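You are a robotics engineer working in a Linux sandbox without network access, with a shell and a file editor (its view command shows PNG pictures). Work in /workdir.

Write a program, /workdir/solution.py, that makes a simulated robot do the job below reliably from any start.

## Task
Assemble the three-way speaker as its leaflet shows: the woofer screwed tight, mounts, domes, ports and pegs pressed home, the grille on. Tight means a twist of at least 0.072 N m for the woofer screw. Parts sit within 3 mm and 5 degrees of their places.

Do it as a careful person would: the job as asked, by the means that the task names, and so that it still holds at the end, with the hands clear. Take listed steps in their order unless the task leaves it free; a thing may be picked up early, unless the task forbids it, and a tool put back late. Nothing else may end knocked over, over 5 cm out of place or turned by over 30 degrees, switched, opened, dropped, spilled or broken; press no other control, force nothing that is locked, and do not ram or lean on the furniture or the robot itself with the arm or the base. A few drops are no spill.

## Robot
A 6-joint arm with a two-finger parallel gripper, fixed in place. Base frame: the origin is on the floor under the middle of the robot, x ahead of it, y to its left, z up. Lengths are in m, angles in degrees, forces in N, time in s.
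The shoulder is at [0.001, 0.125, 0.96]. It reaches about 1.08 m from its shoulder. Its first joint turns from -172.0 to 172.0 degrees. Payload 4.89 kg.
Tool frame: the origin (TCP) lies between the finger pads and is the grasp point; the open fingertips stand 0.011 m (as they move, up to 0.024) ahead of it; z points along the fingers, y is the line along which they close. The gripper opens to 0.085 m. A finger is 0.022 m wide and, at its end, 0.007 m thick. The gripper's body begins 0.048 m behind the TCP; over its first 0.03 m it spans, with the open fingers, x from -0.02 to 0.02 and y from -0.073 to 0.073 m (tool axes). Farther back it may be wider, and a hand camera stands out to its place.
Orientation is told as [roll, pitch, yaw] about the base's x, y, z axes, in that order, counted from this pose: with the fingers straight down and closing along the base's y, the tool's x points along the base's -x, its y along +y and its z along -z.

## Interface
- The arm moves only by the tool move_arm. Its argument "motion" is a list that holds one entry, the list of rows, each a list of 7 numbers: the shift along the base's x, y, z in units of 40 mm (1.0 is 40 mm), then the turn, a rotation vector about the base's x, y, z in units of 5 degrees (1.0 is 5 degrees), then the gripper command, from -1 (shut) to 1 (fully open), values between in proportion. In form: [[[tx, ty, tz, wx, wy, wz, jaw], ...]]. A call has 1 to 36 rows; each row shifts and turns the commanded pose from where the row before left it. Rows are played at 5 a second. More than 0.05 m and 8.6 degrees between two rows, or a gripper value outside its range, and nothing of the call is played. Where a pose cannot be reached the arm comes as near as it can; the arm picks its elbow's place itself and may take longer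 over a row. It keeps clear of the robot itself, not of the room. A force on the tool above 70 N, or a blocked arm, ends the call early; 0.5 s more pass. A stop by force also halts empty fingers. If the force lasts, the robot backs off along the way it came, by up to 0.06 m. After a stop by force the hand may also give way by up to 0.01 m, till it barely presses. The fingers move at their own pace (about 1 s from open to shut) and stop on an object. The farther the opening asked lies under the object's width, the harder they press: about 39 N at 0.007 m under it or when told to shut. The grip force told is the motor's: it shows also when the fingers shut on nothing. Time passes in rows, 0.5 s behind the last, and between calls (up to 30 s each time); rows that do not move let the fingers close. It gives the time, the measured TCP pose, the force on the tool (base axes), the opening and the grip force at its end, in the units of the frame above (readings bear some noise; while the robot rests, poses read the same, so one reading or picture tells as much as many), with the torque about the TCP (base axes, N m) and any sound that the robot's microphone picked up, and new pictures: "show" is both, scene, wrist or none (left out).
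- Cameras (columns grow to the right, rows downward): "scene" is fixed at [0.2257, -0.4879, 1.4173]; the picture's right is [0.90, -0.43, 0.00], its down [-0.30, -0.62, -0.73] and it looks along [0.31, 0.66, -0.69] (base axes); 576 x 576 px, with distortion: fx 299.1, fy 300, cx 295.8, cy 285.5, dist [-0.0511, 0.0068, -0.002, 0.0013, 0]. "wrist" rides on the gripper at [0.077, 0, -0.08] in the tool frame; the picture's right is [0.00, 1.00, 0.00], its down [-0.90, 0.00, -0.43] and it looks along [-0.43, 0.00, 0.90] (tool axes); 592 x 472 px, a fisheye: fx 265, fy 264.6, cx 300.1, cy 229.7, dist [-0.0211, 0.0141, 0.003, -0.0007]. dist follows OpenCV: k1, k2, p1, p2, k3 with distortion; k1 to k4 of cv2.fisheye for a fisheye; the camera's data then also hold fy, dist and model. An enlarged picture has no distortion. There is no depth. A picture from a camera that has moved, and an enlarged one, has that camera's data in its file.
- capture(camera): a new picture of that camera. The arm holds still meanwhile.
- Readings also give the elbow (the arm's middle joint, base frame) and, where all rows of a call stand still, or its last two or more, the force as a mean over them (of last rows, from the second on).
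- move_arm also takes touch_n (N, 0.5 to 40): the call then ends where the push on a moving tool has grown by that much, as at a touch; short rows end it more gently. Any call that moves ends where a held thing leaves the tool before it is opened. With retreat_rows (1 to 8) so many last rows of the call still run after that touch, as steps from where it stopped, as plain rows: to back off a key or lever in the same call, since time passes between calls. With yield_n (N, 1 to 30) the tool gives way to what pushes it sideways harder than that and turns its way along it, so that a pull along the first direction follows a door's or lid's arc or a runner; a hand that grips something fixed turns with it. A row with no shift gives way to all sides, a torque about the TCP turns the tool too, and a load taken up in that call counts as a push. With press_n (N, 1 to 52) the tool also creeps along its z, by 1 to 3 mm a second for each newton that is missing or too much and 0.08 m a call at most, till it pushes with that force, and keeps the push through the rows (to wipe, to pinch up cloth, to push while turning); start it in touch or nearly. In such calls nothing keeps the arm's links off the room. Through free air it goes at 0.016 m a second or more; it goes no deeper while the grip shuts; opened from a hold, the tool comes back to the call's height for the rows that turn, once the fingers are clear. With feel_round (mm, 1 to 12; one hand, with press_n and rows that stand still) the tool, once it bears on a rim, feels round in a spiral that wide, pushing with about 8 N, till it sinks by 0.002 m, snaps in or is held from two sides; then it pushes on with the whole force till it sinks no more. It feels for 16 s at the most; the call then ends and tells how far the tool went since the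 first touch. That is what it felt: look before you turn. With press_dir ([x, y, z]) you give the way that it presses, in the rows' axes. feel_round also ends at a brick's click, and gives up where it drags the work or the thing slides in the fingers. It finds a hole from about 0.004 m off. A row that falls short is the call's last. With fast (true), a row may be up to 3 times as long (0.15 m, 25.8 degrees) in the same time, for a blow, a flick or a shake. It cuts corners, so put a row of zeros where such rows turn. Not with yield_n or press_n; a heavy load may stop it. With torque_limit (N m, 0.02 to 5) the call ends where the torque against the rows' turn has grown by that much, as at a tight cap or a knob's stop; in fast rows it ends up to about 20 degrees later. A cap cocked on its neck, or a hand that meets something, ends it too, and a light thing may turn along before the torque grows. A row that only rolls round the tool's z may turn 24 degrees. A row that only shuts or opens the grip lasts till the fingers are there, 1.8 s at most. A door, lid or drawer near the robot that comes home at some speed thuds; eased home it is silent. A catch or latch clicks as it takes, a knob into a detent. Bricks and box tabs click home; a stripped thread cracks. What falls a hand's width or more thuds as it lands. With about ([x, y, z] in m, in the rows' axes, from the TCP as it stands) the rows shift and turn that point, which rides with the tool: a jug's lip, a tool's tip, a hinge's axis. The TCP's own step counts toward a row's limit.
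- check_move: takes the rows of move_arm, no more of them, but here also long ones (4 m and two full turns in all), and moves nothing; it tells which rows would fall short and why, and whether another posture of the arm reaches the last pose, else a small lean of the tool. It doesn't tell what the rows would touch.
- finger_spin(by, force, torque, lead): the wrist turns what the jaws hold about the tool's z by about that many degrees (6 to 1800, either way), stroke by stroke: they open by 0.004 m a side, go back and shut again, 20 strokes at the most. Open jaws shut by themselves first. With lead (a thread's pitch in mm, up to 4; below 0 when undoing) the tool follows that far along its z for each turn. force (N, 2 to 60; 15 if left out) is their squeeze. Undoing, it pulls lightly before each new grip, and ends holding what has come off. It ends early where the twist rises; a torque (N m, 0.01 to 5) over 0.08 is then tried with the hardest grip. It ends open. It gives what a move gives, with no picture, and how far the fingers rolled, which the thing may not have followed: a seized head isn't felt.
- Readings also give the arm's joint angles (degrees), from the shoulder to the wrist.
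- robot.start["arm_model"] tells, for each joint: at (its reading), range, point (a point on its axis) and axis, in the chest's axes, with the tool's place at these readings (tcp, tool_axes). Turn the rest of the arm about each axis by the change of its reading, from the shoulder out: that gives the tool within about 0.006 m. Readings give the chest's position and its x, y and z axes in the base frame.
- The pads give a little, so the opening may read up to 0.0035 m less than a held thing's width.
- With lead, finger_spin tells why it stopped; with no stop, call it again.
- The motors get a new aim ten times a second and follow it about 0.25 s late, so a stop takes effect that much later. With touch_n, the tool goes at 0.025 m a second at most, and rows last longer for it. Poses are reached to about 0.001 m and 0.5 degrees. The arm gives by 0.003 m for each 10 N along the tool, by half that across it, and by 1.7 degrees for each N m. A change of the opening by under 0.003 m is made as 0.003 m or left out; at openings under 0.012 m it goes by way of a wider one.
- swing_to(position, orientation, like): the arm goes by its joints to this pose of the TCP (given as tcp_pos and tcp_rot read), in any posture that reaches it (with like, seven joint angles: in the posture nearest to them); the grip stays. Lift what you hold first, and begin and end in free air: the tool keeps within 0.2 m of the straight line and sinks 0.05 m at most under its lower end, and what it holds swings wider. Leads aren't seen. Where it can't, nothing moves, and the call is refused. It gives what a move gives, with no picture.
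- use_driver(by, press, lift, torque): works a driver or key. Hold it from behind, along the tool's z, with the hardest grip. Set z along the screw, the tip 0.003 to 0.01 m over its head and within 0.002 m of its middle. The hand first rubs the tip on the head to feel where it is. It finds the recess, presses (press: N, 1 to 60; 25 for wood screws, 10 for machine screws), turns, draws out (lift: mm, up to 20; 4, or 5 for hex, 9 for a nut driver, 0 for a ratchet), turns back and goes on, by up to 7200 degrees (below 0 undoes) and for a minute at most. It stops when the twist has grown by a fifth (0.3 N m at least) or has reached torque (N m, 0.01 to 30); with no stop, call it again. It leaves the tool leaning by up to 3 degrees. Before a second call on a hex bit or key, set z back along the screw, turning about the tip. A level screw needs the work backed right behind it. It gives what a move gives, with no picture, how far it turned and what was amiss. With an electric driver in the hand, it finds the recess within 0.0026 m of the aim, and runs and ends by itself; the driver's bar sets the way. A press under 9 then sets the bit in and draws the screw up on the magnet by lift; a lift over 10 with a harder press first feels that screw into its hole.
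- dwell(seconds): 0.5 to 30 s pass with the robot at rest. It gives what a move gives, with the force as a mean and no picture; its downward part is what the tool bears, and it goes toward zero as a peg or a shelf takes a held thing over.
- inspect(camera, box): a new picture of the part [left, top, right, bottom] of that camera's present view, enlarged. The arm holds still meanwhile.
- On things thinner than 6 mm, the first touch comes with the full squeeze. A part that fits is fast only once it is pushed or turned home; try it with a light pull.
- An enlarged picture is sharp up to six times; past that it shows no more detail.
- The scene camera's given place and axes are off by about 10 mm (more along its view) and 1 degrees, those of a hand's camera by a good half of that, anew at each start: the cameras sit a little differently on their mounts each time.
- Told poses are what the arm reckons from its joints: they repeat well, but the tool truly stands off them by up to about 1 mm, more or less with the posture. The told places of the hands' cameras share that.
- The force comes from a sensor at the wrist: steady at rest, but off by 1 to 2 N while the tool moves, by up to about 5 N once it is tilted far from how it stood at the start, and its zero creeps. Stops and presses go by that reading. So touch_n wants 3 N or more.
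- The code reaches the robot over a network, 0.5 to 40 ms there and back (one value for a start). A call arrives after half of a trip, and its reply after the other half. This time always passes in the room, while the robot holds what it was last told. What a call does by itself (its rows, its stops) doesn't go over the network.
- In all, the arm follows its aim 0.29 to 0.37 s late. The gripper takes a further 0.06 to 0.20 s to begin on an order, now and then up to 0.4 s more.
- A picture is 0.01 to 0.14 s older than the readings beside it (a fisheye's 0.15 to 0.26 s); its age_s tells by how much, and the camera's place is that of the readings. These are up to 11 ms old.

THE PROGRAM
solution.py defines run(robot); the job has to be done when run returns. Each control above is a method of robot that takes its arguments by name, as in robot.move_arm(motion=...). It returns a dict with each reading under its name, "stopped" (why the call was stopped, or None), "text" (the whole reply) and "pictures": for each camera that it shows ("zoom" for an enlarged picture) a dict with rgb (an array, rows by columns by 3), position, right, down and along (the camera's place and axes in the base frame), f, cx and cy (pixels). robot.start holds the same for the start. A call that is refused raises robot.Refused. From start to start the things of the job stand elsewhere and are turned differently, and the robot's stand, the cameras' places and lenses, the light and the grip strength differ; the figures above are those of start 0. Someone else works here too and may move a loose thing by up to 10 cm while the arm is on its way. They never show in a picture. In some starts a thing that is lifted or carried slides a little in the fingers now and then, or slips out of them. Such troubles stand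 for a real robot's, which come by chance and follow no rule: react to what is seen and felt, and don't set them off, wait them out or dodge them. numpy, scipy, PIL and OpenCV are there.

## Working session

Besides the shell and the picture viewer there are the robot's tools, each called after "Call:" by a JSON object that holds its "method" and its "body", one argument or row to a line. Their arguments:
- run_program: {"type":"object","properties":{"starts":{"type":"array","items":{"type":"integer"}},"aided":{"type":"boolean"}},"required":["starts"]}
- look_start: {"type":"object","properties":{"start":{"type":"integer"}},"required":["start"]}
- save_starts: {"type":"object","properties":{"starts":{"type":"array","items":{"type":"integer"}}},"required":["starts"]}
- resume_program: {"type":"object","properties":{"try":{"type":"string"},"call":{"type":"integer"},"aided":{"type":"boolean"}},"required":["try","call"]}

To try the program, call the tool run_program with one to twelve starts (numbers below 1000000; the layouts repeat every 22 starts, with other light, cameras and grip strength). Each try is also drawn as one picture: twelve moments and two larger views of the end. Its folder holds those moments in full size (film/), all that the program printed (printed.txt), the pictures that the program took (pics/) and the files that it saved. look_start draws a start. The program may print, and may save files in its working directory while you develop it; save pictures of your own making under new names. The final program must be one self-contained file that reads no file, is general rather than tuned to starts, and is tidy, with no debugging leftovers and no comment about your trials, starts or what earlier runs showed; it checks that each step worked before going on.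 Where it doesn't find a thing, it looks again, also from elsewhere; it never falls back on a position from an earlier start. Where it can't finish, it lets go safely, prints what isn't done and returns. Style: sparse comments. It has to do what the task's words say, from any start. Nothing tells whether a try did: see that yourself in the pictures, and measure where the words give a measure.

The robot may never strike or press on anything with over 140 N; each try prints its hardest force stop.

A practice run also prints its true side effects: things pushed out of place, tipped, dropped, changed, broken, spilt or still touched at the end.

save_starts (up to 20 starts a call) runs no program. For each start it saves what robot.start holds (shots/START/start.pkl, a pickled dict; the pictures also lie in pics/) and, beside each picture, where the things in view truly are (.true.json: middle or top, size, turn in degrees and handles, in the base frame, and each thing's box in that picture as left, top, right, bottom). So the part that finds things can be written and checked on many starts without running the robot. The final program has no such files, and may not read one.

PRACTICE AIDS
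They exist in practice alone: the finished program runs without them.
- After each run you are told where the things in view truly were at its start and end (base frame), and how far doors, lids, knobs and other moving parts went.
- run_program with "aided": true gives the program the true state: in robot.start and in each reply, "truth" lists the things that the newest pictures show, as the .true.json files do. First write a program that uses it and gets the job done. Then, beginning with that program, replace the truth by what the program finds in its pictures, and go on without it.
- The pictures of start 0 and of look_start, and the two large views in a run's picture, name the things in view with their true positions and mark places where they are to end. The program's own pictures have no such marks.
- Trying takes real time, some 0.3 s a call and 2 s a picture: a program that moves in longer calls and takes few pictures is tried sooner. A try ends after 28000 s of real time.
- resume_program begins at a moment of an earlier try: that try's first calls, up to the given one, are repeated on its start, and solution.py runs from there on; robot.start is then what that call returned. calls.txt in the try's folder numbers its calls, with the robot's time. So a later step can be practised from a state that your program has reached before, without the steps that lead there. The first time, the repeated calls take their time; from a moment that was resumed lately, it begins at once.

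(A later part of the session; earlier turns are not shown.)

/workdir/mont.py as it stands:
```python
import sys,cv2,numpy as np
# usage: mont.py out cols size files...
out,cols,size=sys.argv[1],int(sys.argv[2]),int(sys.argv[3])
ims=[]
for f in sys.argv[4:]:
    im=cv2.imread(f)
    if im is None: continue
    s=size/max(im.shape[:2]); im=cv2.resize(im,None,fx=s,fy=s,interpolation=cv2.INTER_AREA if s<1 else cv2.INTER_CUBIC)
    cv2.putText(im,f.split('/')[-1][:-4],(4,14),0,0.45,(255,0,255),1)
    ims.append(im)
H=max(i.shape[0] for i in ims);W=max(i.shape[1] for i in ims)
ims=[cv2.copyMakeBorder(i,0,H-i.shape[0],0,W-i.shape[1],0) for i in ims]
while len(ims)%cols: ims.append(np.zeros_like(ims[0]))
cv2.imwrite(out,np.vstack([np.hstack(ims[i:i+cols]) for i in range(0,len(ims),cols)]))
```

View /workdir/v/m.jpg

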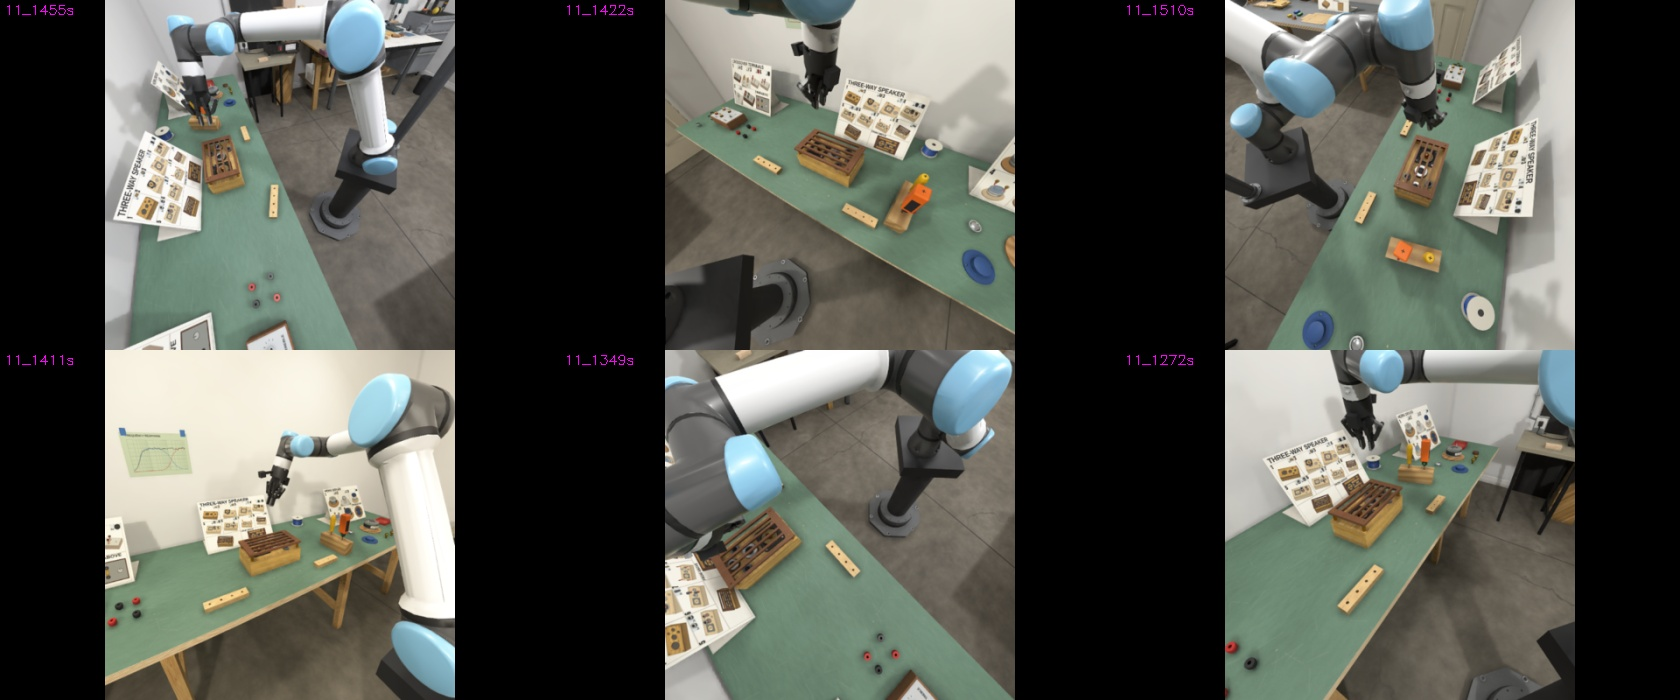

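Call:
{"method": "run_program", "body": {
  "starts": [177,179,180,164,171,163]
}}

```text
start 177: the program ran to its end; ended at 1378 s after 680 calls; force stops 0; side effects: none; picture: runs/064_start177/film.png
truly, at the start (base frame, m): three-way cabinet middle [0.752, 0.474, 0.758], turned 137.0 degrees; square woofer middle [1.019, 0.371, 0.753], turned 147.0 degrees; slatted grille middle [0.511, 0.683, 0.725], turned -41.0 degrees; midrange mount middle [0.548, 0.387, 0.74], turned 99.0 degrees; dome midrange middle [0.946, 0.244, 0.739], turned -128.0 degrees; tweeter mount middle [0.663, 0.355, 0.735], turned -49.0 degrees; dome tweeter middle [0.875, 0.086, 0.734], turned -113.0 degrees; bass port middle [0.619, 0.242, 0.736], turned 142.0 degrees; bass port middle [0.848, 0.285, 0.736], turned 117.0 degrees; grille peg middle [0.516, 0.68, 0.737], turned -155.0 degrees; grille peg middle [0.584, 0.705, 0.737], turned -146.0 degrees; grille peg middle [0.615, 0.392, 0.727], turned -149.0 degrees; grille peg middle [0.651, 0.291, 0.727], turned 68.0 degrees; peg block middle [0.424, 0.537, 0.73], turned -45.0 degrees
truly, at the end (base frame, m): three-way cabinet middle [0.751, 0.473, 0.758], turned 137.0 degrees; square woofer middle [0.797, 0.431, 0.785], turned 138.0 degrees; slatted grille middle [0.75, 0.473, 0.831], turned -43.0 degrees; midrange mount middle [0.733, 0.49, 0.782], turned 86.0 degrees; dome midrange middle [0.733, 0.49, 0.795], turned -126.0 degrees; tweeter mount middle [0.677, 0.541, 0.787], turned -31.0 degrees; dome tweeter middle [0.677, 0.541, 0.8], turned -79.0 degrees; bass port middle [0.668, 0.484, 0.778], turned 136.0 degrees; bass port middle [0.734, 0.556, 0.778], turned 135.0 degrees; grille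 peg middle [0.614, 0.511, 0.812], turned -177.0 degrees; grille peg middle [0.703, 0.607, 0.811], turned -177.0 degrees; grille peg middle [0.888, 0.436, 0.812], turned -133.0 degrees; grille peg middle [0.798, 0.339, 0.812], turned 152.0 degrees; leaflet middle [0.895, 0.7, 0.853], turned -36.0 degrees; screw block middle [0.788, 0.166, 0.73], turned -45.0 degrees
truly, parts that move: way bar (green end pushed in: it drives in; red: o slides from -5 (shut) to 5 (open) mm: 5 at the start, 5 to 5 on the way, 5 at the end
The speaker is assembled.

start 179: the program ran to its end; ended at 1277 s after 639 calls; force stops 0; side effects: none; picture: runs/064_start179/film.png
truly, at the start (base frame, m): three-way cabinet middle [0.795, 0.421, 0.758], turned 133.0 degrees; square woofer middle [0.884, 0.203, 0.753], turned -121.0 degrees; slatted grille middle [0.551, 0.661, 0.725], turned -42.0 degrees; midrange mount middle [0.593, 0.325, 0.74], turned 132.0 degrees; dome midrange middle [0.683, 0.087, 0.739], turned 180.0 degrees; tweeter mount middle [0.507, 0.292, 0.735], turned 112.0 degrees; dome tweeter middle [0.676, 0.225, 0.734], turned -58.0 degrees; bass port middle [0.595, 0.194, 0.736], turned -67.0 degrees; bass port middle [0.626, 0.26, 0.736], turned -138.0 degrees; grille peg middle [0.57, 0.434, 0.727], turned -25.0 degrees; grille peg middle [0.695, 0.321, 0.727], turned 104.0 degrees; grille peg middle [0.516, 0.75, 0.737], turned -149.0 degrees; grille peg middle [0.303, 0.465, 0.727], turned 37.0 degrees; peg block middle [0.458, 0.453, 0.73], turned -20.0 degrees; screw block middle [0.788, 0.095, 0.73], turned -45.0 degrees
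truly, at the end (base frame, m): three-way cabinet middle [0.793, 0.42, 0.758], turned 132.0 degrees; square woofer middle [0.835, 0.374, 0.785], turned -138.0 degrees; slatted grille middle [0.793, 0.42, 0.831], turned -48.0 degrees; midrange mount middle [0.777, 0.438, 0.782], turned 114.0 degrees; dome midrange middle [0.777, 0.438, 0.795], turned -154.0 degrees; tweeter mount middle [0.726, 0.494, 0.787], turned 124.0 degrees; dome tweeter middle [0.726, 0.494, 0.8], turned -46.0 degrees; bass port middle [0.783, 0.503, 0.778], turned -126.0 degrees; bass port middle [0.711, 0.437, 0.778], turned -110.0 degrees; grille peg middle [0.757, 0.557, 0.812], turned -77.0 degrees; grille peg middle [0.829, 0.282, 0.812], turned 142.0 degrees; grille peg middle [0.659, 0.468, 0.812], turned -62.0 degrees; grille peg middle [0.927, 0.371, 0.812], turned -108.0 degrees; leaflet middle [0.982, 0.581, 0.853], turned -49.0 degrees; electric cross screwdriver middle [0.994, 0.128, 0.879], turned 54.0 degrees; cross screwdriver middle [1.042, 0.196, 0.821], turned 54.0 degrees
truly, parts that move: way bar (green end pushed in: it drives in; red: o slides from -5 (shut) to 5 (open) mm: 5 at the start, 5 to 5 on the way, 5 at the end
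The speaker is assembled.

start 180: the program ran to its end; ended at 1382 s after 703 calls; force stops 0; side effects: none; picture: runs/064_start180/film.png
truly, at the start (base frame, m): three-way cabinet middle [0.799, 0.458, 0.758], turned 146.0 degrees; square woofer middle [1.031, 0.345, 0.753], turned -77.0 degrees; slatted grille middle [0.533, 0.685, 0.725], turned -46.0 degrees; midrange mount middle [0.571, 0.382, 0.74], turned 26.0 degrees; dome midrange middle [0.854, 0.226, 0.739], turned -54.0 degrees; tweeter mount middle [0.661, 0.334, 0.735], turned -34.0 degrees; dome tweeter middle [0.928, 0.136, 0.734], turned 100.0 degrees; bass port middle [0.599, 0.272, 0.736], turned 32.0 degrees; bass port middle [0.935, 0.033, 0.736], turned -95.0 degrees; grille peg middle [0.55, 0.552, 0.737], turned -122.0 degrees; grille peg middle [0.529, 0.5, 0.727], turned -133.0 degrees; grille peg middle [0.655, 0.193, 0.727], turned 112.0 degrees; grille peg middle [0.716, 0.269, 0.727], turned -172.0 degrees
truly, at the end (base frame, m): three-way cabinet middle [0.797, 0.453, 0.758], turned 144.0 degrees; square woofer middle [0.847, 0.416, 0.785], turned -36.0 degrees; slatted grille middle [0.797, 0.453, 0.831], turned -36.0 degrees; midrange mount middle [0.778, 0.467, 0.782], turned 25.0 degrees; dome midrange middle [0.778, 0.467, 0.795], turned -30.0 degrees; tweeter mount middle [0.716, 0.512, 0.787], turned -24.0 degrees; dome tweeter middle [0.716, 0.512, 0.8], turned 124.0 degrees; bass port middle [0.713, 0.453, 0.778], turned 142.0 degrees; bass port middle [0.771, 0.533, 0.778], turned -111.0 degrees; grille peg middle [0.938, 0.432, 0.812], turned -96.0 degrees; grille peg middle [0.861, 0.326, 0.812], turned 159.0 degrees; grille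 peg middle [0.734, 0.58, 0.812], turned 143.0 degrees; leaflet middle [1.006, 0.636, 0.853], turned -46.0 degrees; electric cross screwdriver middle [1.042, 0.123, 0.879], turned 39.0 degrees
the screw is not tight; trying again
The speaker is assembled.

start 164: the program ran to its end; ended at 1272 s after 669 calls; force stops 0; side effects: none; picture: runs/064_start164/film.png
truly, at the start (base frame, m): three-way cabinet middle [0.758, 0.478, 0.758], turned -41.0 degrees; square woofer middle [0.988, 0.32, 0.753], turned 33.0 degrees; slatted grille middle [0.541, 0.696, 0.725], turned -49.0 degrees; midrange mount middle [0.355, 0.679, 0.74], turned 147.0 degrees; dome midrange middle [0.879, 0.263, 0.739], turned -58.0 degrees; tweeter mount middle [0.587, 0.452, 0.735], turned -38.0 degrees; dome tweeter middle [0.696, 0.159, 0.734], turned -171.0 degrees; bass port middle [0.67, 0.305, 0.736], turned -40.0 degrees; bass port middle [0.605, 0.241, 0.735], turned -121.0 degrees; grille peg middle [0.374, 0.535, 0.727], turned 117.0 degrees; grille peg middle [0.312, 0.544, 0.727], turned 120.0 degrees; grille peg middle [0.479, 0.569, 0.727], turned -98.0 degrees; grille peg middle [0.291, 0.619, 0.727], turned -62.0 degrees; peg block middle [0.424, 0.537, 0.73], turned -45.0 degrees; black terminal nut middle [0.276, 0.813, 0.73], turned -45.0 degrees
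truly, at the end (base frame, m): three-way cabinet middle [0.757, 0.476, 0.758], turned -40.0 degrees; square woofer middle [0.711, 0.516, 0.785], turned 49.0 degrees; slatted grille middle [0.758, 0.475, 0.831], turned -40.0 degrees; midrange mount middle [0.776, 0.46, 0.782], turned 107.0 degrees; dome midrange middle [0.776, 0.46, 0.795], turned -54.0 degrees; tweeter mount middle [0.834, 0.411, 0.787], turned -49.0 degrees; dome tweeter middle [0.834, 0.411, 0.8], turned -151.0 degrees; bass port middle [0.841, 0.469, 0.778], turned -113.0 degrees; bass port middle [0.778, 0.394, 0.778], turned -98.0 degrees; grille peg middle [0.811, 0.344, 0.812], turned 125.0 degrees; grille peg middle [0.896, 0.445, 0.812], turned -115.0 degrees; leaflet middle [0.972, 0.646, 0.853], turned -41.0 degrees; screw block middle [0.788, 0.166, 0.73], turned -45.0 degrees
the fingers met something over the screw; trying again
the screw is not tight; trying again
the screw is not tight; trying again
The speaker is assembled.

start 171: the program ran to its end; ended at 1244 s after 636 calls; force stops 0; side effects: none; picture: runs/064_start171/film.png
truly, at the start (base frame, m): three-way cabinet middle [0.767, 0.325, 0.758], turned 135.0 degrees; square woofer middle [0.985, 0.236, 0.753], turned -54.0 degrees; slatted grille middle [0.528, 0.599, 0.725], turned -34.0 degrees; midrange mount middle [0.516, 0.286, 0.74], turned 73.0 degrees; dome midrange middle [0.953, 0.113, 0.739], turned -135.0 degrees; tweeter mount middle [0.608, 0.258, 0.735], turned 134.0 degrees; dome tweeter middle [0.749, -0.013, 0.734], turned -41.0 degrees; bass port middle [0.665, 0.099, 0.736], turned -49.0 degrees; bass port middle [0.922, -0.071, 0.736], turned -96.0 degrees; grille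 peg middle [0.543, 0.626, 0.737], turned -65.0 degrees; grille peg middle [0.524, 0.182, 0.727], turned 145.0 degrees; grille peg middle [0.701, 0.569, 0.727], turned -19.0 degrees; grille peg middle [0.348, 0.54, 0.727], turned 27.0 degrees; peg block middle [0.424, 0.396, 0.73], turned -45.0 degrees
truly, at the end (base frame, m): three-way cabinet middle [0.763, 0.323, 0.758], turned 134.0 degrees; square woofer middle [0.805, 0.278, 0.785], turned -46.0 degrees; slatted grille middle [0.763, 0.324, 0.831], turned -46.0 degrees; midrange mount middle [0.746, 0.341, 0.782], turned 57.0 degrees; dome midrange middle [0.746, 0.341, 0.795], turned -120.0 degrees; tweeter mount middle [0.694, 0.396, 0.787], turned 147.0 degrees; dome tweeter middle [0.694, 0.396, 0.8], turned -13.0 degrees; bass port middle [0.68, 0.339, 0.778], turned -99.0 degrees; bass port middle [0.751, 0.406, 0.778], turned -92.0 degrees; grille peg middle [0.628, 0.369, 0.812], turned -46.0 degrees; grille peg middle [0.802, 0.187, 0.812], turned 119.0 degrees; grille peg middle [0.723, 0.46, 0.812], turned -46.0 degrees; leaflet middle [0.935, 0.556, 0.853], turned -44.0 degrees; screw block middle [0.788, 0.025, 0.73], turned -45.0 degrees; electric cross screwdriver middle [1.018, 0.01, 0.879], turned 44.0 degrees
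truly, parts that move: way bar (green end pushed in: it drives in; red: o slides from -5 (shut) to 5 (open) mm: 5 at the start, 5 to 5 on the way, 5 at the end
The speaker is assembled.

start 163: the program ran to its end; ended at 1283 s after 641 calls; force stops 0; side effects: none; picture: runs/064_start163/film.png
truly, at the start (base frame, m): three-way cabinet middle [0.742, 0.389, 0.758], turned -45.0 degrees; square woofer middle [1.028, 0.299, 0.753], turned -51.0 degrees; slatted grille middle [0.54, 0.617, 0.725], turned -40.0 degrees; midrange mount middle [0.579, 0.244, 0.74], turned -114.0 degrees; dome midrange middle [0.931, 0.38, 0.739], turned 131.0 degrees; tweeter mount middle [0.668, 0.167, 0.735], turned 29.0 degrees; dome tweeter middle [0.909, 0.152, 0.734], turned 50.0 degrees; bass port middle [0.646, 0.294, 0.736], turned -128.0 degrees; bass port middle [0.918, -0.017, 0.736], turned -102.0 degrees; grille peg middle [0.447, 0.537, 0.727], turned 124.0 degrees; grille peg middle [0.634, 0.666, 0.729], turned -17.0 degrees; grille peg middle [0.384, 0.42, 0.727], turned 98.0 degrees; grille peg middle [0.382, 0.583, 0.727], turned 79.0 degrees; screw block middle [0.788, 0.095, 0.73], turned -45.0 degrees
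truly, at the end (base frame, m): three-way cabinet middle [0.741, 0.388, 0.758], turned -45.0 degrees; square woofer middle [0.697, 0.431, 0.785], turned -44.0 degrees; slatted grille middle [0.741, 0.388, 0.831], turned -45.0 degrees; midrange mount middle [0.759, 0.371, 0.782], turned -115.0 degrees; dome midrange middle [0.759, 0.371, 0.795], turned 131.0 degrees; tweeter mount middle [0.813, 0.318, 0.787], turned 44.0 degrees; dome tweeter middle [0.813, 0.318, 0.8], turned 65.0 degrees; bass port middle [0.755, 0.306, 0.778], turned -120.0 degrees; bass port middle [0.824, 0.375, 0.778], turned 121.0 degrees; grille peg middle [0.785, 0.253, 0.812], turned -76.0 degrees; leaflet middle [0.923, 0.619, 0.853], turned -39.0 degrees; electric cross screwdriver middle [1.018, 0.106, 0.879], turned 9.0 degrees; screw block middle [0.788, 0.095, 0.73], turned -45.0 degrees; peg block middle [0.424, 0.467, 0.73], turned -45.0 degrees
truly, parts that move: way bar (green end pushed in: it drives in; red: o slides from -5 (shut) to 5 (open) mm: 5 at the start, 5 to 5 on the way, 5 at the end
The speaker is assembled.
```

```bash
cd /workdir && cmp solution.py runs/064_start163/solution.py && echo same; python3 mont.py v/m.jpg 3 560 $(for d in runs/064*; do ls $d/film/* | tail -1; done); for d in runs/06[34]*; do echo $d $(ls $d/pics/*.png | wc -l) $(ls $d/pics/*.png | tail -12 | xargs -n1 basename); done; grep -n "dbg\|open(\|pickle\|truth\|print(" solution.py; grep -c "#" solution.py; grep -n "#" solution.py | head -60; sed -n 1,25p solution.py
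```

```text
same
runs/063_start168 182 717_zoom.png 722_zoom.png 723_zoom.png 728_zoom.png 729_zoom.png 732_zoom.png 733_zoom.png 742_wrist.png 747_wrist.png 752_wrist.png 755_wrist.png 760_wrist.png
runs/063_start170 170 676_zoom.png 681_zoom.png 682_zoom.png 687_zoom.png 688_zoom.png 691_zoom.png 692_zoom.png 702_wrist.png 707_wrist.png 711_wrist.png 714_wrist.png 719_wrist.png
runs/063_start174 179 717_zoom.png 722_zoom.png 723_zoom.png 728_zoom.png 729_zoom.png 732_zoom.png 733_zoom.png 743_wrist.png 748_wrist.png 752_wrist.png 755_wrist.png 760_wrist.png
runs/063_start175 166 688_zoom.png 693_zoom.png 694_zoom.png 699_zoom.png 700_zoom.png 703_zoom.png 704_zoom.png 713_wrist.png 719_wrist.png 723_wrist.png 726_wrist.png 731_wrist.png
runs/063_start176 168 672_zoom.png 677_zoom.png 678_zoom.png 683_zoom.png 684_zoom.png 687_zoom.png 688_zoom.png 697_wrist.png 703_wrist.png 707_wrist.png 710_wrist.png 715_wrist.png
runs/063_start182 155 660_zoom.png 665_zoom.png 666_zoom.png 671_zoom.png 672_zoom.png 675_zoom.png 676_zoom.png 686_wrist.png 691_wrist.png 695_wrist.png 698_wrist.png 703_wrist.png
runs/064_start163 151 652_zoom.png 657_zoom.png 658_zoom.png 663_zoom.png 664_zoom.png 667_zoom.png 668_zoom.png 678_wrist.png 683_wrist.png 687_wrist.png 690_wrist.png 695_wrist.png
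runs/064_start164 155 677_zoom.png 682_zoom.png 683_zoom.png 688_zoom.png 689_zoom.png 693_zoom.png 694_zoom.png 703_wrist.png 708_wrist.png 713_wrist.png 716_wrist.png 721_wrist.png
runs/064_start171 154 645_zoom.png 650_zoom.png 651_zoom.png 656_zoom.png 657_zoom.png 660_zoom.png 661_zoom.png 670_wrist.png 676_wrist.png 680_wrist.png 683_wrist.png 688_wrist.png
runs/064_start177 161 691_zoom.png 696_zoom.png 697_zoom.png 702_zoom.png 703_zoom.png 706_zoom.png 707_zoom.png 716_wrist.png 722_wrist.png 726_wrist.png 729_wrist.png 734_wrist.png
runs/064_start179 155 650_zoom.png 655_zoom.png 656_zoom.png 661_zoom.png 662_zoom.png 665_zoom.png 666_zoom.png 676_wrist.png 681_wrist.png 685_wrist.png 688_wrist.png 693_wrist.png
runs/064_start180 156 714_zoom.png 719_zoom.png 720_zoom.png 725_zoom.png 726_zoom.png 729_zoom.png 730_zoom.png 740_wrist.png 745_wrist.png 749_wrist.png 752_wrist.png 757_wrist.png
2348:                print(f"{trouble}; trying again" if tries > 0 else trouble)
2399:            print("The speaker is assembled.")
2401:            print("Not done:", ", ".join(step[0] for step in steps))
30
32:# ---------------------------------------------------------------- geometry
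138:# ---------------------------------------------------------------- shapes (drawn in mm, used in m)
314:# ---------------------------------------------------------------- pictures and outline fitting
338:    mount: np.ndarray = field(default_factory=lambda: CAMERA_MOUNT)     # its told pose in the tool's frame
550:# ---------------------------------------------------------------- the kit
558:    seats: list = ()            # where it ends up, in mm in the cabinet's frame
559:    travel: float = 0.0         # from the mouth of its hole to its seat
560:    entry: float = 0.0          # how deep in its hole it stands by itself
561:    release: tuple = ()         # how far above its seat it may be let go, best first
562:    grips: tuple = ()           # (height along its axis, width there)
563:    straddle: tuple = ()        # (height, opening) at which the fingertips bear on it
564:    spare_grips: tuple = ()     # these serve only to move it
626:    seat: np.ndarray = None     # its seat in the cabinet's frame, once it is in its hole
627:    views: list = ()            # the last pictures of it, as long as it has not been touched
652:# ---------------------------------------------------------------- the robot's own shape
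769:# ---------------------------------------------------------------- what is on the bench
1187:# ---------------------------------------------------------------- planning
1194:# Spots on the pads, in mm from their side and from their tip, and the cost of so small a bite.
1202:    G: np.ndarray               # the tool's pose in the thing's frame
1314:        self.spurned = []       # grasps with which the present step has gone wrong
1635:# ---------------------------------------------------------------- driving the arm
1693:            # Rows go on from the arm's own aim, about which its true pose scatters; a stop resets that aim.
1705:            # Open fingers that have only borne on a part are also told that it has left them.
1794:# ---------------------------------------------------------------- looking over the bench
1799:    # The camera's place (outward, leftward, above the cabinet) and the side of the hand that it is turned to.
1868:# ---------------------------------------------------------------- the job
1879:    # Getting about and looking
2109:    # Taking and putting down
2233:    # Fitting
2329:    # The steps
"""Assembles the three-way speaker: woofer, screws, mounts, domes, ports, pegs and grille, in that order."""
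import math
from contextlib import suppress
from dataclasses import dataclass, field
from functools import cache, cached_property, lru_cache
from itertools import product
from operator import itemgetter

import cv2
import numpy as np
from scipy import ndimage
from scipy.cluster.vq import kmeans2
from scipy.optimize import least_squares
from scipy.spatial.transform import Rotation

UP = np.array([0.0, 0.0, 1.0])
FINGERS_DOWN = np.diag([-1.0, 1.0, -1.0])
MAX_OPENING = 0.085
DEGREE = math.pi / 180
second = itemgetter(1)
inverse = np.linalg.inv


class Trouble(Exception):
    """A step that did not work out and may be tried again."""
```

View /workdir/v/m.jpg

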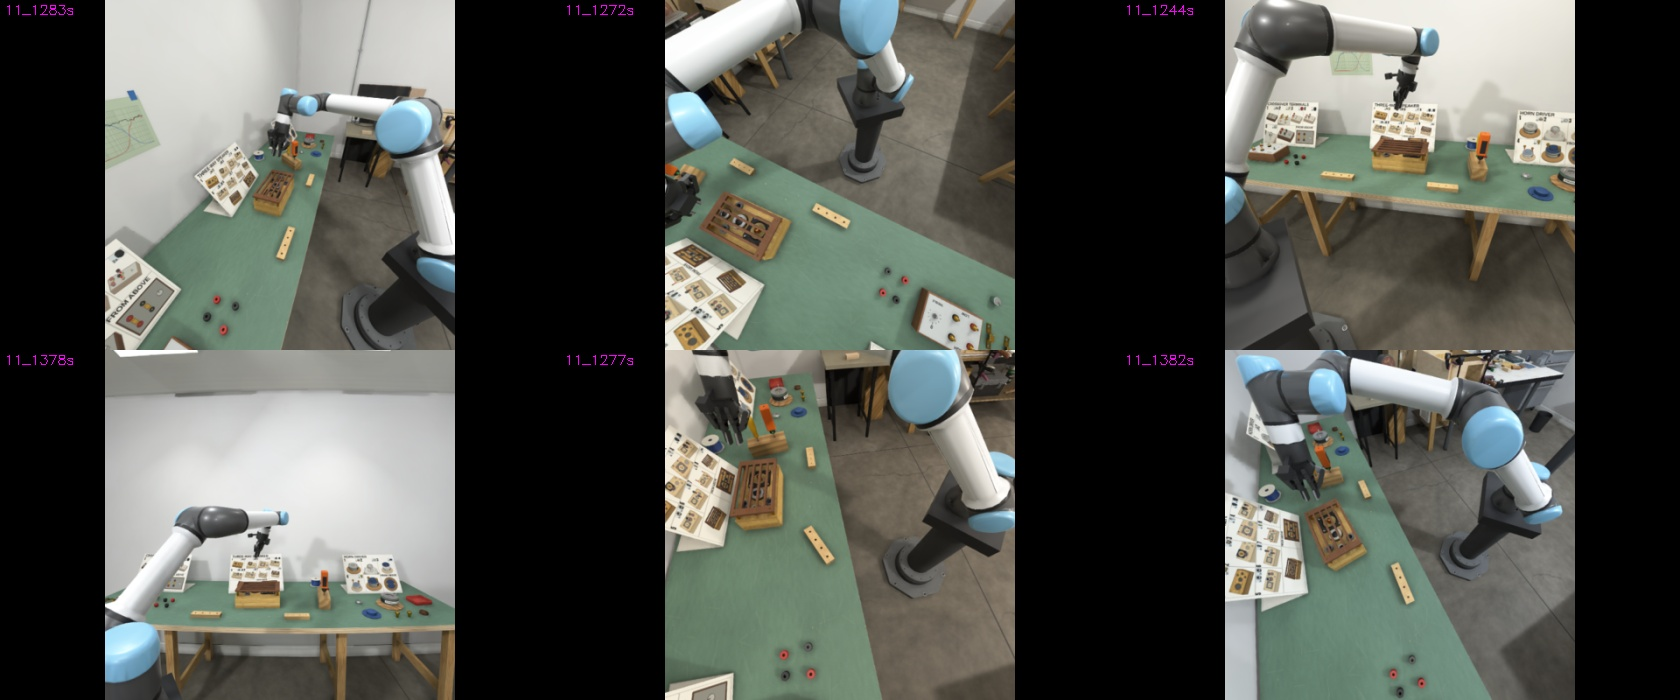

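```bash
cd /workdir && grep -n "not tight\|met something over" -B32 -A6 solution.py | sed -n 1,170p
```

```text
2109-    # Taking and putting down
2110-
2111-    def pick(self, thing, seat, patience):
2112-        """Takes a thing for this seat; gives the pose in which to put it down on the way, if any."""
2113-        arm = self.arm
2114-        if self.bench.perched(thing) and not thing.views:
2115-            self.ascertain(thing)
2116-        for _ in range(3):
2117-            plan, direct = self.planner.course(thing, seat, arm.T, patience)
2118-            if not plan:
2119-                self.dislodge(thing, seat)
2120-                raise Trouble(f"the {thing.kind.name} could not be taken where it was")
2121-            (grasp, _, thing.T), before = plan[0], plan[0][2]
2122-            self.grasp = grasp
2123-            if self.planner.obscured(thing, before @ grasp.G):
2124-                self.face(thing.centre, 0.2)
2125-                self.examine(thing)
2126-            self.travel(hovering(thing.T @ grasp.G), grasp.opening)
2127-            self.examine(thing)
2128-            shift, angle = gap(before, thing.T)
2129-            if shift < 0.004 and angle < 0.12:
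2130-                break
2131-        else:
2132-            self.forget(thing)
2133-            raise Trouble(f"the {thing.kind.name} does not lie still")
2134-        tool, thing.views = thing.T @ grasp.G, []
2135-        way, air = way_out(tool), lowest_point(tool, grasp.opening) - self.bench.top
2136-        to_bench = thing.kind is SCREW and air < 0.001
2137-        left = arm.lower(shifted(tool, -UP * 0.0015 * to_bench), 4, way)
2138-        if left > 0.0035:
2139-            arm.shift(way * 0.03)
2140-            self.review(thing.centre)
2141:            raise Trouble(f"the fingers met something over the {thing.kind.name}")
2142-        miss = tool[:3, :3].T @ (arm.T[:3, 3] - tool[:3, 3] if not (to_bench and left) else
2143-                                 level(arm.T[:3, 3] - tool[:3, 3]) - UP * air)
2144-        arm.grip(0.0)
2145-        if not direct and 0.003 < arm.width < (grasp.opening - 0.004 if grasp.askew else grasp.width - 0.0036):
2146-            grasp = Grasp(grasp.G, arm.width, grasp.opening)
2147-        if abs(arm.width - grasp.width) > 0.0036:
--
2286-            askew = 60 * np.abs(symmetries(kind.shape)[:, :3, 0] @ lean)
2287-            goal = inverse(bench.cabinet.T) @ self.planner.bearing(frames, opening, arm.T, [thing], askew)
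2288-            self.travel(shifted(bench.cabinet.T @ goal, UP * (rise + kind.shape.height - height + 0.012)), opening)
2289-            self.study(kind, thing.seat)
2290-            arm.lower(shifted(bench.cabinet.T @ goal, UP * (rise + 0.003 * (kind is PEG))), 6, gently=(0.003, 0.0))
2291-            arm.grip(0.0 if kind is PEG else opening)
2292-            snapped = arm.push(force)
2293-            arm.grip(opening)
2294-            arm.shift(UP * 0.035)
2295-            if snapped:
2296-                thing.T = shifted(thing.T, -UP * rise)
2297-                return
2298-            rise = self.confirm(thing)
2299-            if rise < 0.0014 and kind is GRILLE:
2300-                return
2301-        if rise > (0.0024 if kind is GRILLE else 0.0014):
2302-            raise Trouble(f"the {kind.name} does not go home")
2303-
2304-    def tighten(self, screw):
2305-        arm, bench, opening = self.arm, self.bench, Ratchet.OPENING
2306-        foot = apply(bench.cabinet.T, screw.seat + UP * SCREW.travel)
2307-        start, sweep = self.planner.stroke(screw, foot, opening)
2308-        self.travel(shifted(start, UP * 0.025), opening)
2309-        self.confirm(screw)
2310-        moved = apply(bench.cabinet.T, screw.seat + UP * SCREW.travel) - foot
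2311-        start, foot = shifted(start, moved), foot + moved
2312-        self.travel(shifted(start, UP * 0.025), opening)
2313-        tight = 0 < arm.lower(shifted(start, -UP * 0.005), 4, gently=(0.008, 0.0)) < 0.007
2314-        tight = tight and Ratchet(arm, shifted(start, UP * (arm.T - start)[2, 3]), foot).tighten(sweep)
2315-        arm.grip(opening)
2316-        arm.shift(UP * 0.025)
2317-        screw.T = bench.cabinet.T @ pose(position=screw.seat + UP * (0 if tight else 0.002))
2318:        if self.confirm(screw) > 0.0018 or not tight:
2319:            raise Trouble("the screw is not tight")
2320-
2321-    def align_woofer(self, woofer):
2322-        """Makes sure that the screws can pass through the woofer's frame into their holes."""
2323-        holes = apply(inverse(self.bench.cabinet.T) @ woofer.T, Woofer.HOLES)[:, :2]
2324-        worst = max(norm(holes - vec(*hole) / 1000).min() for hole in SCREW_HOLES)
2325-        if worst > 0.0009:
```

```bash
cd /workdir && grep -n "class Ratchet" -A62 solution.py; tail -75 runs/064_start164/calls.txt | cut -c1-110 | head -60; sed -n 2329,2408p solution.py
```

```text
1749:class Ratchet:
1750-    """Turns a screw with the fingertips, stroke by stroke, just clear of the face that its head closes on."""
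1751-    OPENING, LEAD, CLEARANCE, STEP = 0.016, 0.0008, 0.0004, 23 * DEGREE
1752-
1753-    def __init__(self, arm, start, foot):
1754-        self.arm, self.start, self.foot = arm, start, foot
1755-        self.angle = 0.0
1756-
1757-    def poses(self, first, last, step, rise):
1758-        turns = turn(np.outer(np.linspace(first, last, math.ceil(abs(last - first) / step) + 1), -UP))
1759-        return shifted(swivelled(self.start, turns, self.foot), UP * rise)
1760-
1761-    def stroke(self, angle, torque, step=STEP):
1762-        """Takes a new grip and turns, drawn down by the thread; tells whether the screw withstood that torque."""
1763-        arm, rise = self.arm, self.CLEARANCE + self.LEAD * angle / (2 * math.pi)
1764-        back, forth = self.poses(self.angle, 0, self.STEP, rise), self.poses(0, angle, step, rise)
1765-        arm.opening = self.OPENING
1766-        arm.move([arm.aim, *back], fast=True)
1767-        arm.settle(forth[0], UP, 0.00026)
1768-        arm.opening = 0.0
1769-        stop = arm.move(forth @ inverse(forth[0]) @ arm.aim, torque_limit=torque, fast=True)
1770-        turned = -azimuth((arm.T[:3, :3] @ self.start[:3, :3].T)[:, 0])
1771-        self.angle = max((turned + 0.1) % (2 * math.pi) - 0.1, 0.0)
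1772-        arm.aim = arm.aim if stop else shifted(forth[-1], -UP * self.LEAD * angle / (2 * math.pi))
1773-        return "torque" in str(stop) and self.gripping and arm.T[2, 3] > self.start[2, 3] + 0.0001
1774-
1775-    @property
1776-    def gripping(self):
1777-        return abs(self.arm.width - SCREW.shape.width) < 0.002
1778-
1779-    def tighten(self, sweep):
1780-        """Runs the screw in and turns it hard; tells whether it then stands the twist that counts as tight."""
1781-        short, slowly = min(sweep, 36 * DEGREE), 4 * DEGREE
1782-        for _ in range(math.ceil(8 * 2 * math.pi / sweep)):
1783-            if not self.stroke(sweep, 0.07) and self.gripping:
1784-                continue
1785-            if self.stroke(short, 0.08, slowly):
1786-                self.stroke(short, 0.115, slowly)
1787-                if self.stroke(short, 0.08, slowly):
1788-                    return True
1789-            if not self.gripping:
1790-                break
1791-        return False
1792-
1793-
1794-# ---------------------------------------------------------------- looking over the bench
1795-
1796-class Survey:
1797-    """The first look round, from above everything that can stand on the bench."""
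1798-    HEADROOM = 0.285
1799-    # The camera's place (outward, leftward, above the cabinet) and the side of the hand that it is turned to.
1800-    STATIONS = [(-0.06, 0, 0.34, -40), (-0.08, -0.17, 0.32, -100), (-0.1, 0, 0.42, 180), (-0.22, 0, 0.32, 180),
1801-                (-0.08, 0.17, 0.32, 100), (-0.06, 0, 0.34, 40)]
1802-
1803-    def __init__(self, arm):
1804-        self.arm, self.base = arm, arm.kinematics.base
1805-        self.ceiling, self.wides, self.zooms = max(arm.T[2, 3], 1.05), [], []
1806-
1807-    def visit(self, target, offset, side):
1808-        arm, inward = self.arm, unit(level(self.base - target))
1809-        for back in np.arange(0, 0.4, 0.02):
1810-            eye = target + offset + back * inward
1811-            tool = pose(axes(target - eye, heading(side - math.pi / 2)), eye) @ inverse(CAMERA_MOUNT)
595 1144.6 s move_arm
596 1147.0 s move_arm
597 1148.2 s move_arm
598 1149.4 s move_arm
599 1149.4 s inspect
600 1149.4 s inspect
601 1150.6 s move_arm
602 1155.4 s move_arm
603 1155.5 s inspect
604 1155.5 s inspect
605 1158.0 s move_arm
606 1159.2 s move_arm
607 1161.2 s move_arm
608 1163.2 s move_arm
609 1164.4 s move_arm
610 1165.6 s move_arm
611 1170.6 s move_arm
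612 1173.8 s move_arm
613 1173.9 s inspect
614 1178.2 s move_arm
615 1179.6 s move_arm
616 1181.0 s move_arm
617 1183.8 s move_arm
618 1186.8 s move_arm
619 1187.8 s move_arm
620 1189.2 s move_arm
621 1193.0 s move_arm
622 1194.0 s move_arm
623 1194.0 s inspect
624 1196.0 s move_arm
625 1196.0 s inspect
626 1200.5 s move_arm
627 1201.7 s move_arm
628 1203.1 s move_arm
629 1207.7 s move_arm
630 1207.7 s inspect
631 1207.8 s inspect
632 1211.2 s move_arm
633 1213.8 s move_arm
634 1214.8 s move_arm
635 1216.0 s move_arm
636 1216.0 s inspect
637 1216.0 s inspect
638 1217.2 s move_arm
639 1220.8 s move_arm
640 1220.8 s inspect
641 1220.8 s inspect
642 1223.3 s move_arm
643 1224.5 s move_arm
644 1226.5 s move_arm
645 1228.5 s move_arm
646 1229.7 s move_arm
647 1230.9 s move_arm
648 1235.8 s move_arm
649 1237.0 s move_arm
650 1237.0 s capture
651 1241.2 s move_arm
652 1243.0 s move_arm
653 1244.4 s move_arm
654 1248.4 s move_arm
    # The steps

    def recover(self):
        arm = self.arm
        if self.grasp:
            self.planner.spurned.append(self.grasp)
        if self.held and abs(arm.width - self.grasp.width) > min(0.004, self.grasp.width / 2):
            self.held.T = arm.T @ inverse(self.G)
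            self.forget(self.held)
            self.held = None
            arm.grip(self.grasp.opening)

    def persist(self, step, *arguments):
        tries = self.TRIES
        while tries > 0:
            try:
                return step(*arguments)
            except self.setbacks as trouble:
                tries -= getattr(trouble, "tries", 2)
                print(f"{trouble}; trying again" if tries > 0 else trouble)
                self.recover()
        raise Trouble("giving up")

    def place(self, kind, seat):
        """Sees to it that a part stands in this seat's hole; gives that part."""
        thing = next((thing for thing in self.bench.seated(kind) if thing.seat is seat), None)
        if not thing and not self.held:
            self.search(kind)
            thing = next((thing for thing in self.bench.loose(kind) if self.bench.stands_in(thing, seat)), None)
        if thing:
            thing.seat = seat
        else:
            if not self.held:
                self.fetch(kind, seat)
            thing = self.insert(seat)
            thing.T = self.bench.cabinet.T @ pose(position=seat + UP * (0.0045 if kind is SCREW else 0.002)) @ pose(
                axes(UP, self.bench.cabinet.T[:3, :3].T @ thing.T[:3, 0]))
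            self.confirm(thing)
            if kind is WOOFER:
                self.align_woofer(thing)
        return thing

    def steps(self):
        """(what it achieves, action, kind, seat) in the leaflet's order."""
        def screw_down(kind, seat):
            self.tighten(self.place(kind, seat))

        def press_home(kind, seat):
            self.press(self.place(kind, seat))

        stages = [("seated", self.place, WOOFER), ("set in", self.place, SCREW), ("tight", screw_down, SCREW)]
        stages += [("home", press_home, kind) for kind in (*MOUNTS, *DOMES, PORT, PEG, GRILLE)]
        seats = {kind: list(np.array(kind.seats) / 1000) for kind in PARTS}
        return [(f"{kind.name}{f' {k + 1}' if kind.count > 1 else ''} {state}", action, kind, seat)
                for state, action, kind in stages for k, seat in enumerate(seats[kind])]

    def withdraw(self):
        if self.held:
            self.park()
        if self.planner:
            self.face(self.bench.cabinet.centre, 0.4)

    def work(self, steps):
        try:
            if not self.bench:
                self.persist(self.survey)
            while steps:
                self.cabinet_checked, self.grasp, self.planner.spurned, self.tried = False, None, [], []
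                self.persist(*steps[0][1:])
                steps.pop(0)
            print("The speaker is assembled.")
        except self.setbacks:
            print("Not done:", ", ".join(step[0] for step in steps))
        with suppress(*self.setbacks):
            self.withdraw()


def run(robot):
    job = Job(robot)
    job.work(job.steps())
```

```bash
cd /workdir && export OMP_NUM_THREADS=1 && cat > t106.py <<'EOF'
import glob, json, cv2, numpy as np
ends={'182':(.749,.474),'168':(.738,.317),'170':(.495,-.566),'174':(.636,-.353),'175':(.8,.098),'176':(.755,.521),'177':(.751,.473),'179':(.793,.42),'180':(.797,.453),'164':(.757,.476),'171':(.763,.323),'163':(.741,.388)}
files=[]
for d in sorted(glob.glob('runs/06[34]*')):
    c=np.array([*ends[d[-3:]],0.79])
    ws=sorted(glob.glob(d+'/pics/*_wrist.png'))
    f=ws[-5]
    im=cv2.imread(f); j=json.load(open(f[:-3]+'json'))
    cv2.putText(im,d[-3:]+' '+f.split('/')[-1][:3],(5,25),0,0.9,(255,0,255),2)
    files.append(im)
rows=[np.hstack(files[i:i+3]) for i in range(0,12,3)]
cv2.imwrite('v/last.jpg',np.vstack(rows))
EOF
python3 t106.py; ls runs/064_start164/pics/*.png | tail -40 | xargs -n1 basename | tr '\n' ' '; python3 mont.py v/m.jpg 6 300 $(ls runs/064_start164/pics/*.png | tail -30)
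```

```text
560_zoom.png 567_zoom.png 572_zoom.png 577_zoom.png 580_zoom.png 588_zoom.png 593_zoom.png 594_zoom.png 599_zoom.png 600_zoom.png 603_zoom.png 604_zoom.png 613_zoom.png 619_zoom.png 620_zoom.png 625_zoom.png 626_zoom.png 629_zoom.png 630_zoom.png 639_zoom.png 644_zoom.png 645_zoom.png 650_zoom.png 651_zoom.png 654_zoom.png 655_zoom.png 665_zoom.png 675_zoom.png 677_zoom.png 682_zoom.png 683_zoom.png 688_zoom.png 689_zoom.png 693_zoom.png 694_zoom.png 703_wrist.png 708_wrist.png 713_wrist.png 716_wrist.png 721_wrist.png 
```

View /workdir/v/m.jpg

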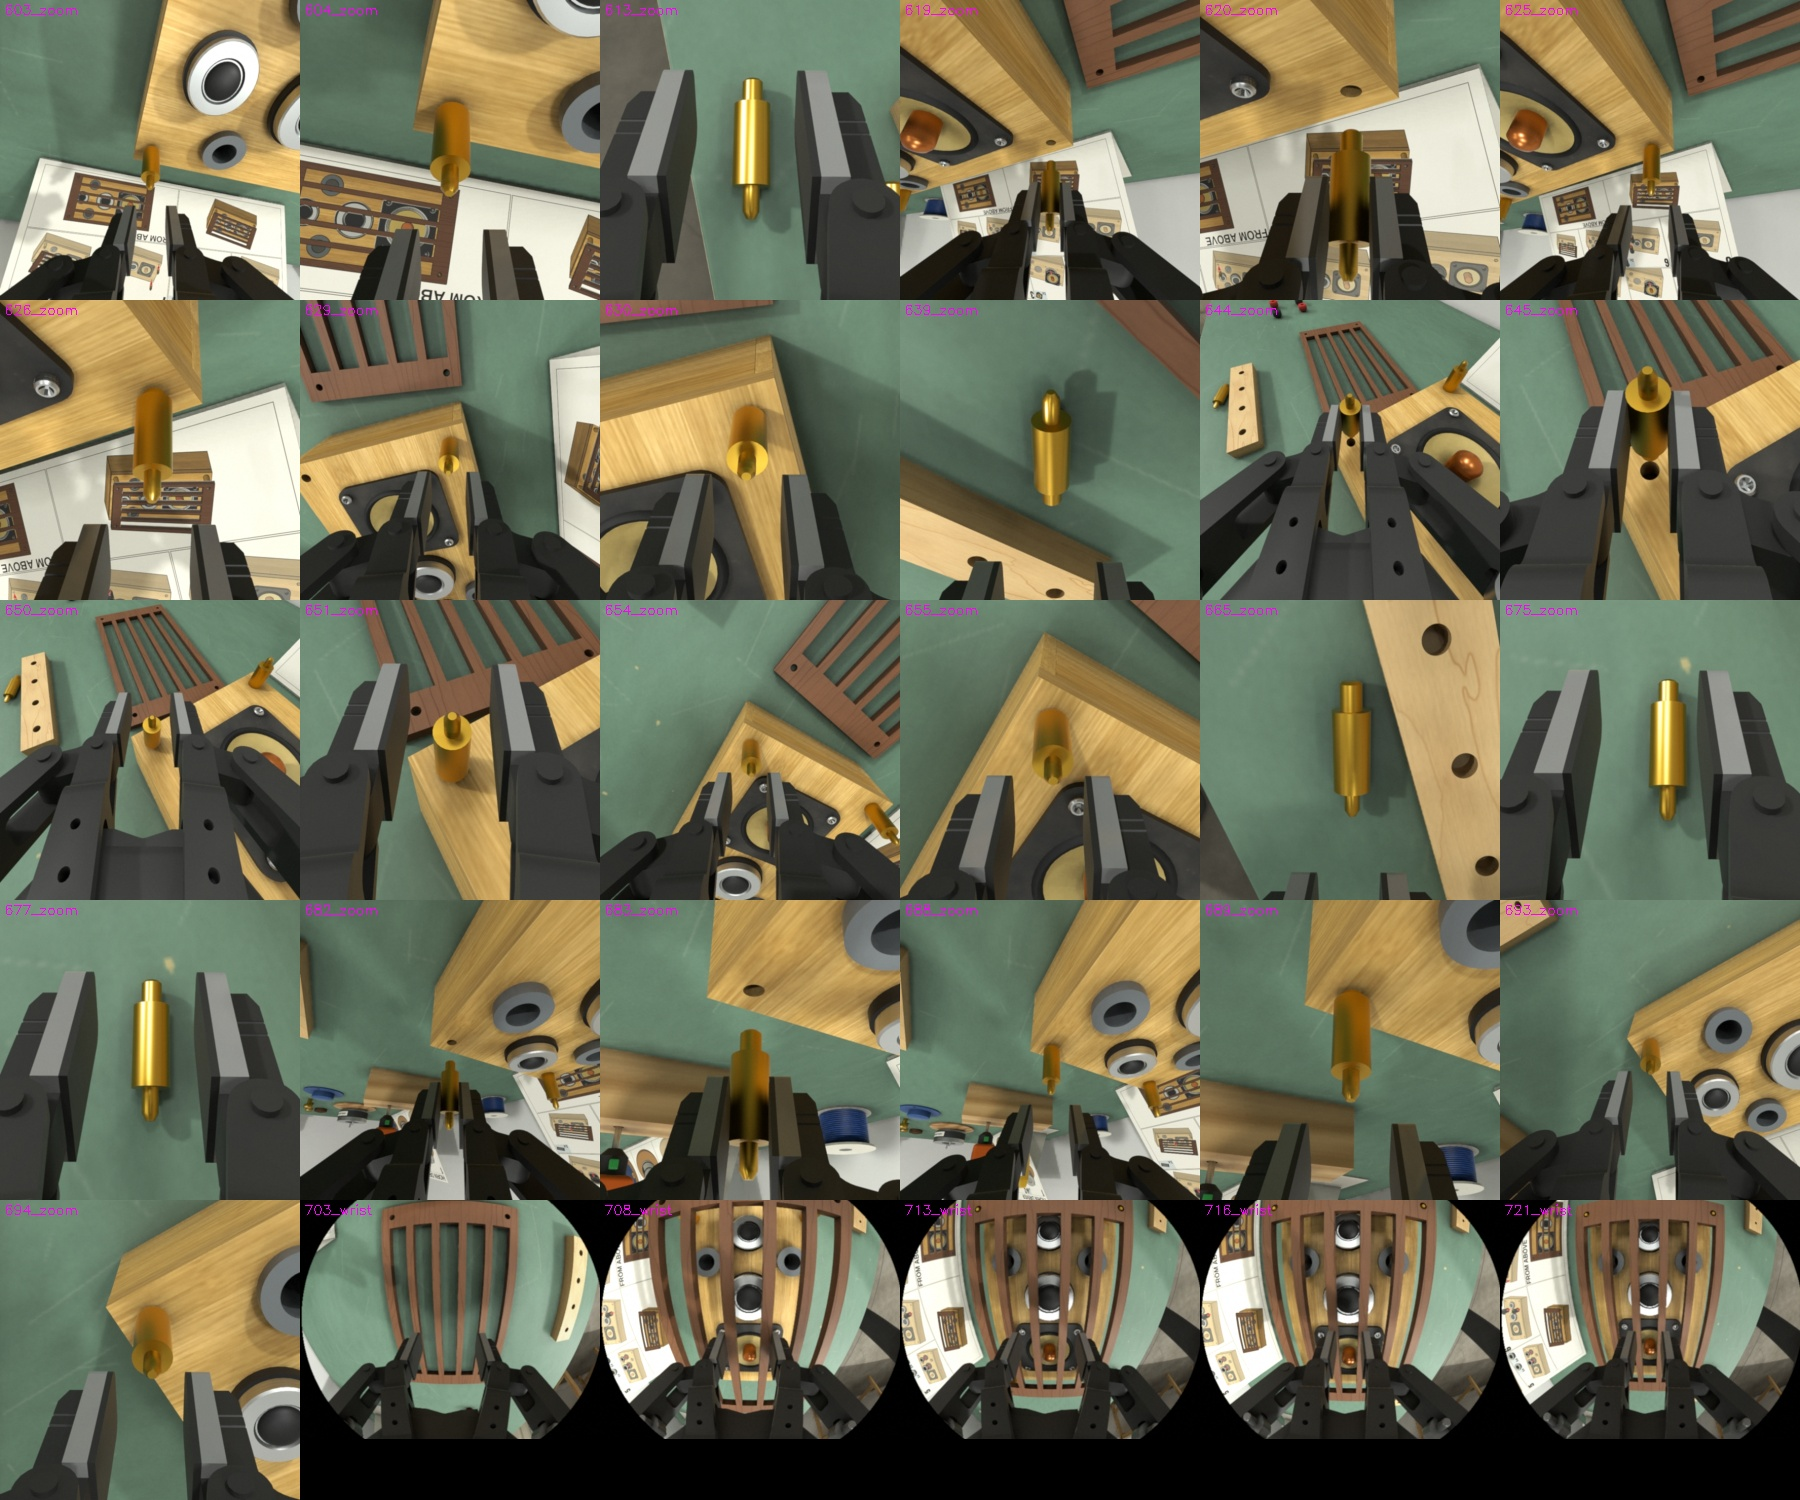

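```bash
cd /workdir && export OMP_NUM_THREADS=1 && cat runs/064_start164/pics/694_zoom.json | head -c 700; echo; cat > t106.py <<'EOF'
import glob, json, cv2, numpy as np
import solution as S
ends={'182':(.749,.474,-40.5),'168':(.738,.317,-46),'170':(.495,-.566,-135),'174':(.636,-.353,-135),'175':(.8,.098,-90),'176':(.755,.521,45),'177':(.751,.473,137),'179':(.793,.42,132),'180':(.797,.453,144),'164':(.757,.476,-40),'171':(.763,.323,134),'163':(.741,.388,-45)}
woof={'182':(.702,.515),'168':(.694,.362),'170':(.539,-.521),'174':(.681,-.309),'175':(.8,.16),'176':(.712,.477),'177':(.797,.431),'179':(.835,.374),'180':(.847,.416),'164':(.711,.516),'171':(.805,.278),'163':(.697,.431)}
H=np.array(S.SCREW_HOLES)/1000.; H=H-H.mean(0)
rows=[]
for d in sorted(glob.glob('runs/06[34]*')):
    k=d[-3:]; a=np.radians(ends[k][2]); R=np.array([[np.cos(a),-np.sin(a)],[np.sin(a),np.cos(a)]])
    tiles=[]
    fs=sorted(glob.glob(d+'/pics/*_zoom.json'))[-62:]
    for h in H:
        p=np.array([*(np.array(woof[k])+R@h),0.803]); best=[]
        for f in fs:
            j=json.load(open(f)); r=p-np.array(j['position']); z=r@j['along']
            if z<0.05: continue
            u=j['cx']+j['f']*(r@j['right'])/z; v=j['cy']+j['f']*(r@j['down'])/z
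            W=2*j['cx']; Hh=2*j['cy']; s=j['f']/z*0.016
            if s*.7<u<W-s*.7 and s*.7<v<Hh-s*.7:
                im=cv2.imread(f[:-4]+'png'); c=cv2.getRectSubPix(im,(int(2*s),int(2*s)),(u,v)); c=cv2.resize(c,(150,150))
                g=c[45:105,45:105].min(2); bright=(g>140).mean(); wood=((c[...,2].astype(int)-c[...,0])>50).mean()
                best.append((min(bright,.05)*20+min(wood,.15)*6+min(s,70)/140-(bright>.5)*2,f,c))
        best.sort(key=lambda e:-e[0]); c=best[0][2] if best else np.zeros((150,150,3),np.uint8)
        cv2.putText(c,k+' '+(best[0][1].split('/')[-1][:3] if best else '-'),(2,14),0,0.45,(255,0,255),1); tiles.append(c)
    rows.append(np.hstack(tiles+[np.zeros((150,12,3),np.uint8)]))
cv2.imwrite('v/last.jpg',np.vstack([np.hstack(rows[i:i+2]) for i in range(0,12,2)]))
EOF
python3 t106.py
```

```text
{"position": [0.7373, 0.3177, 0.9564], "right": [-0.3423, 0.9396, 0.0004], "down": [0.8497, 0.3094, 0.4269], "along": [0.401, 0.1464, -0.9043], "f": 826.1, "cx": 316.7, "cy": 246.9, "age_s": 0.178}
```

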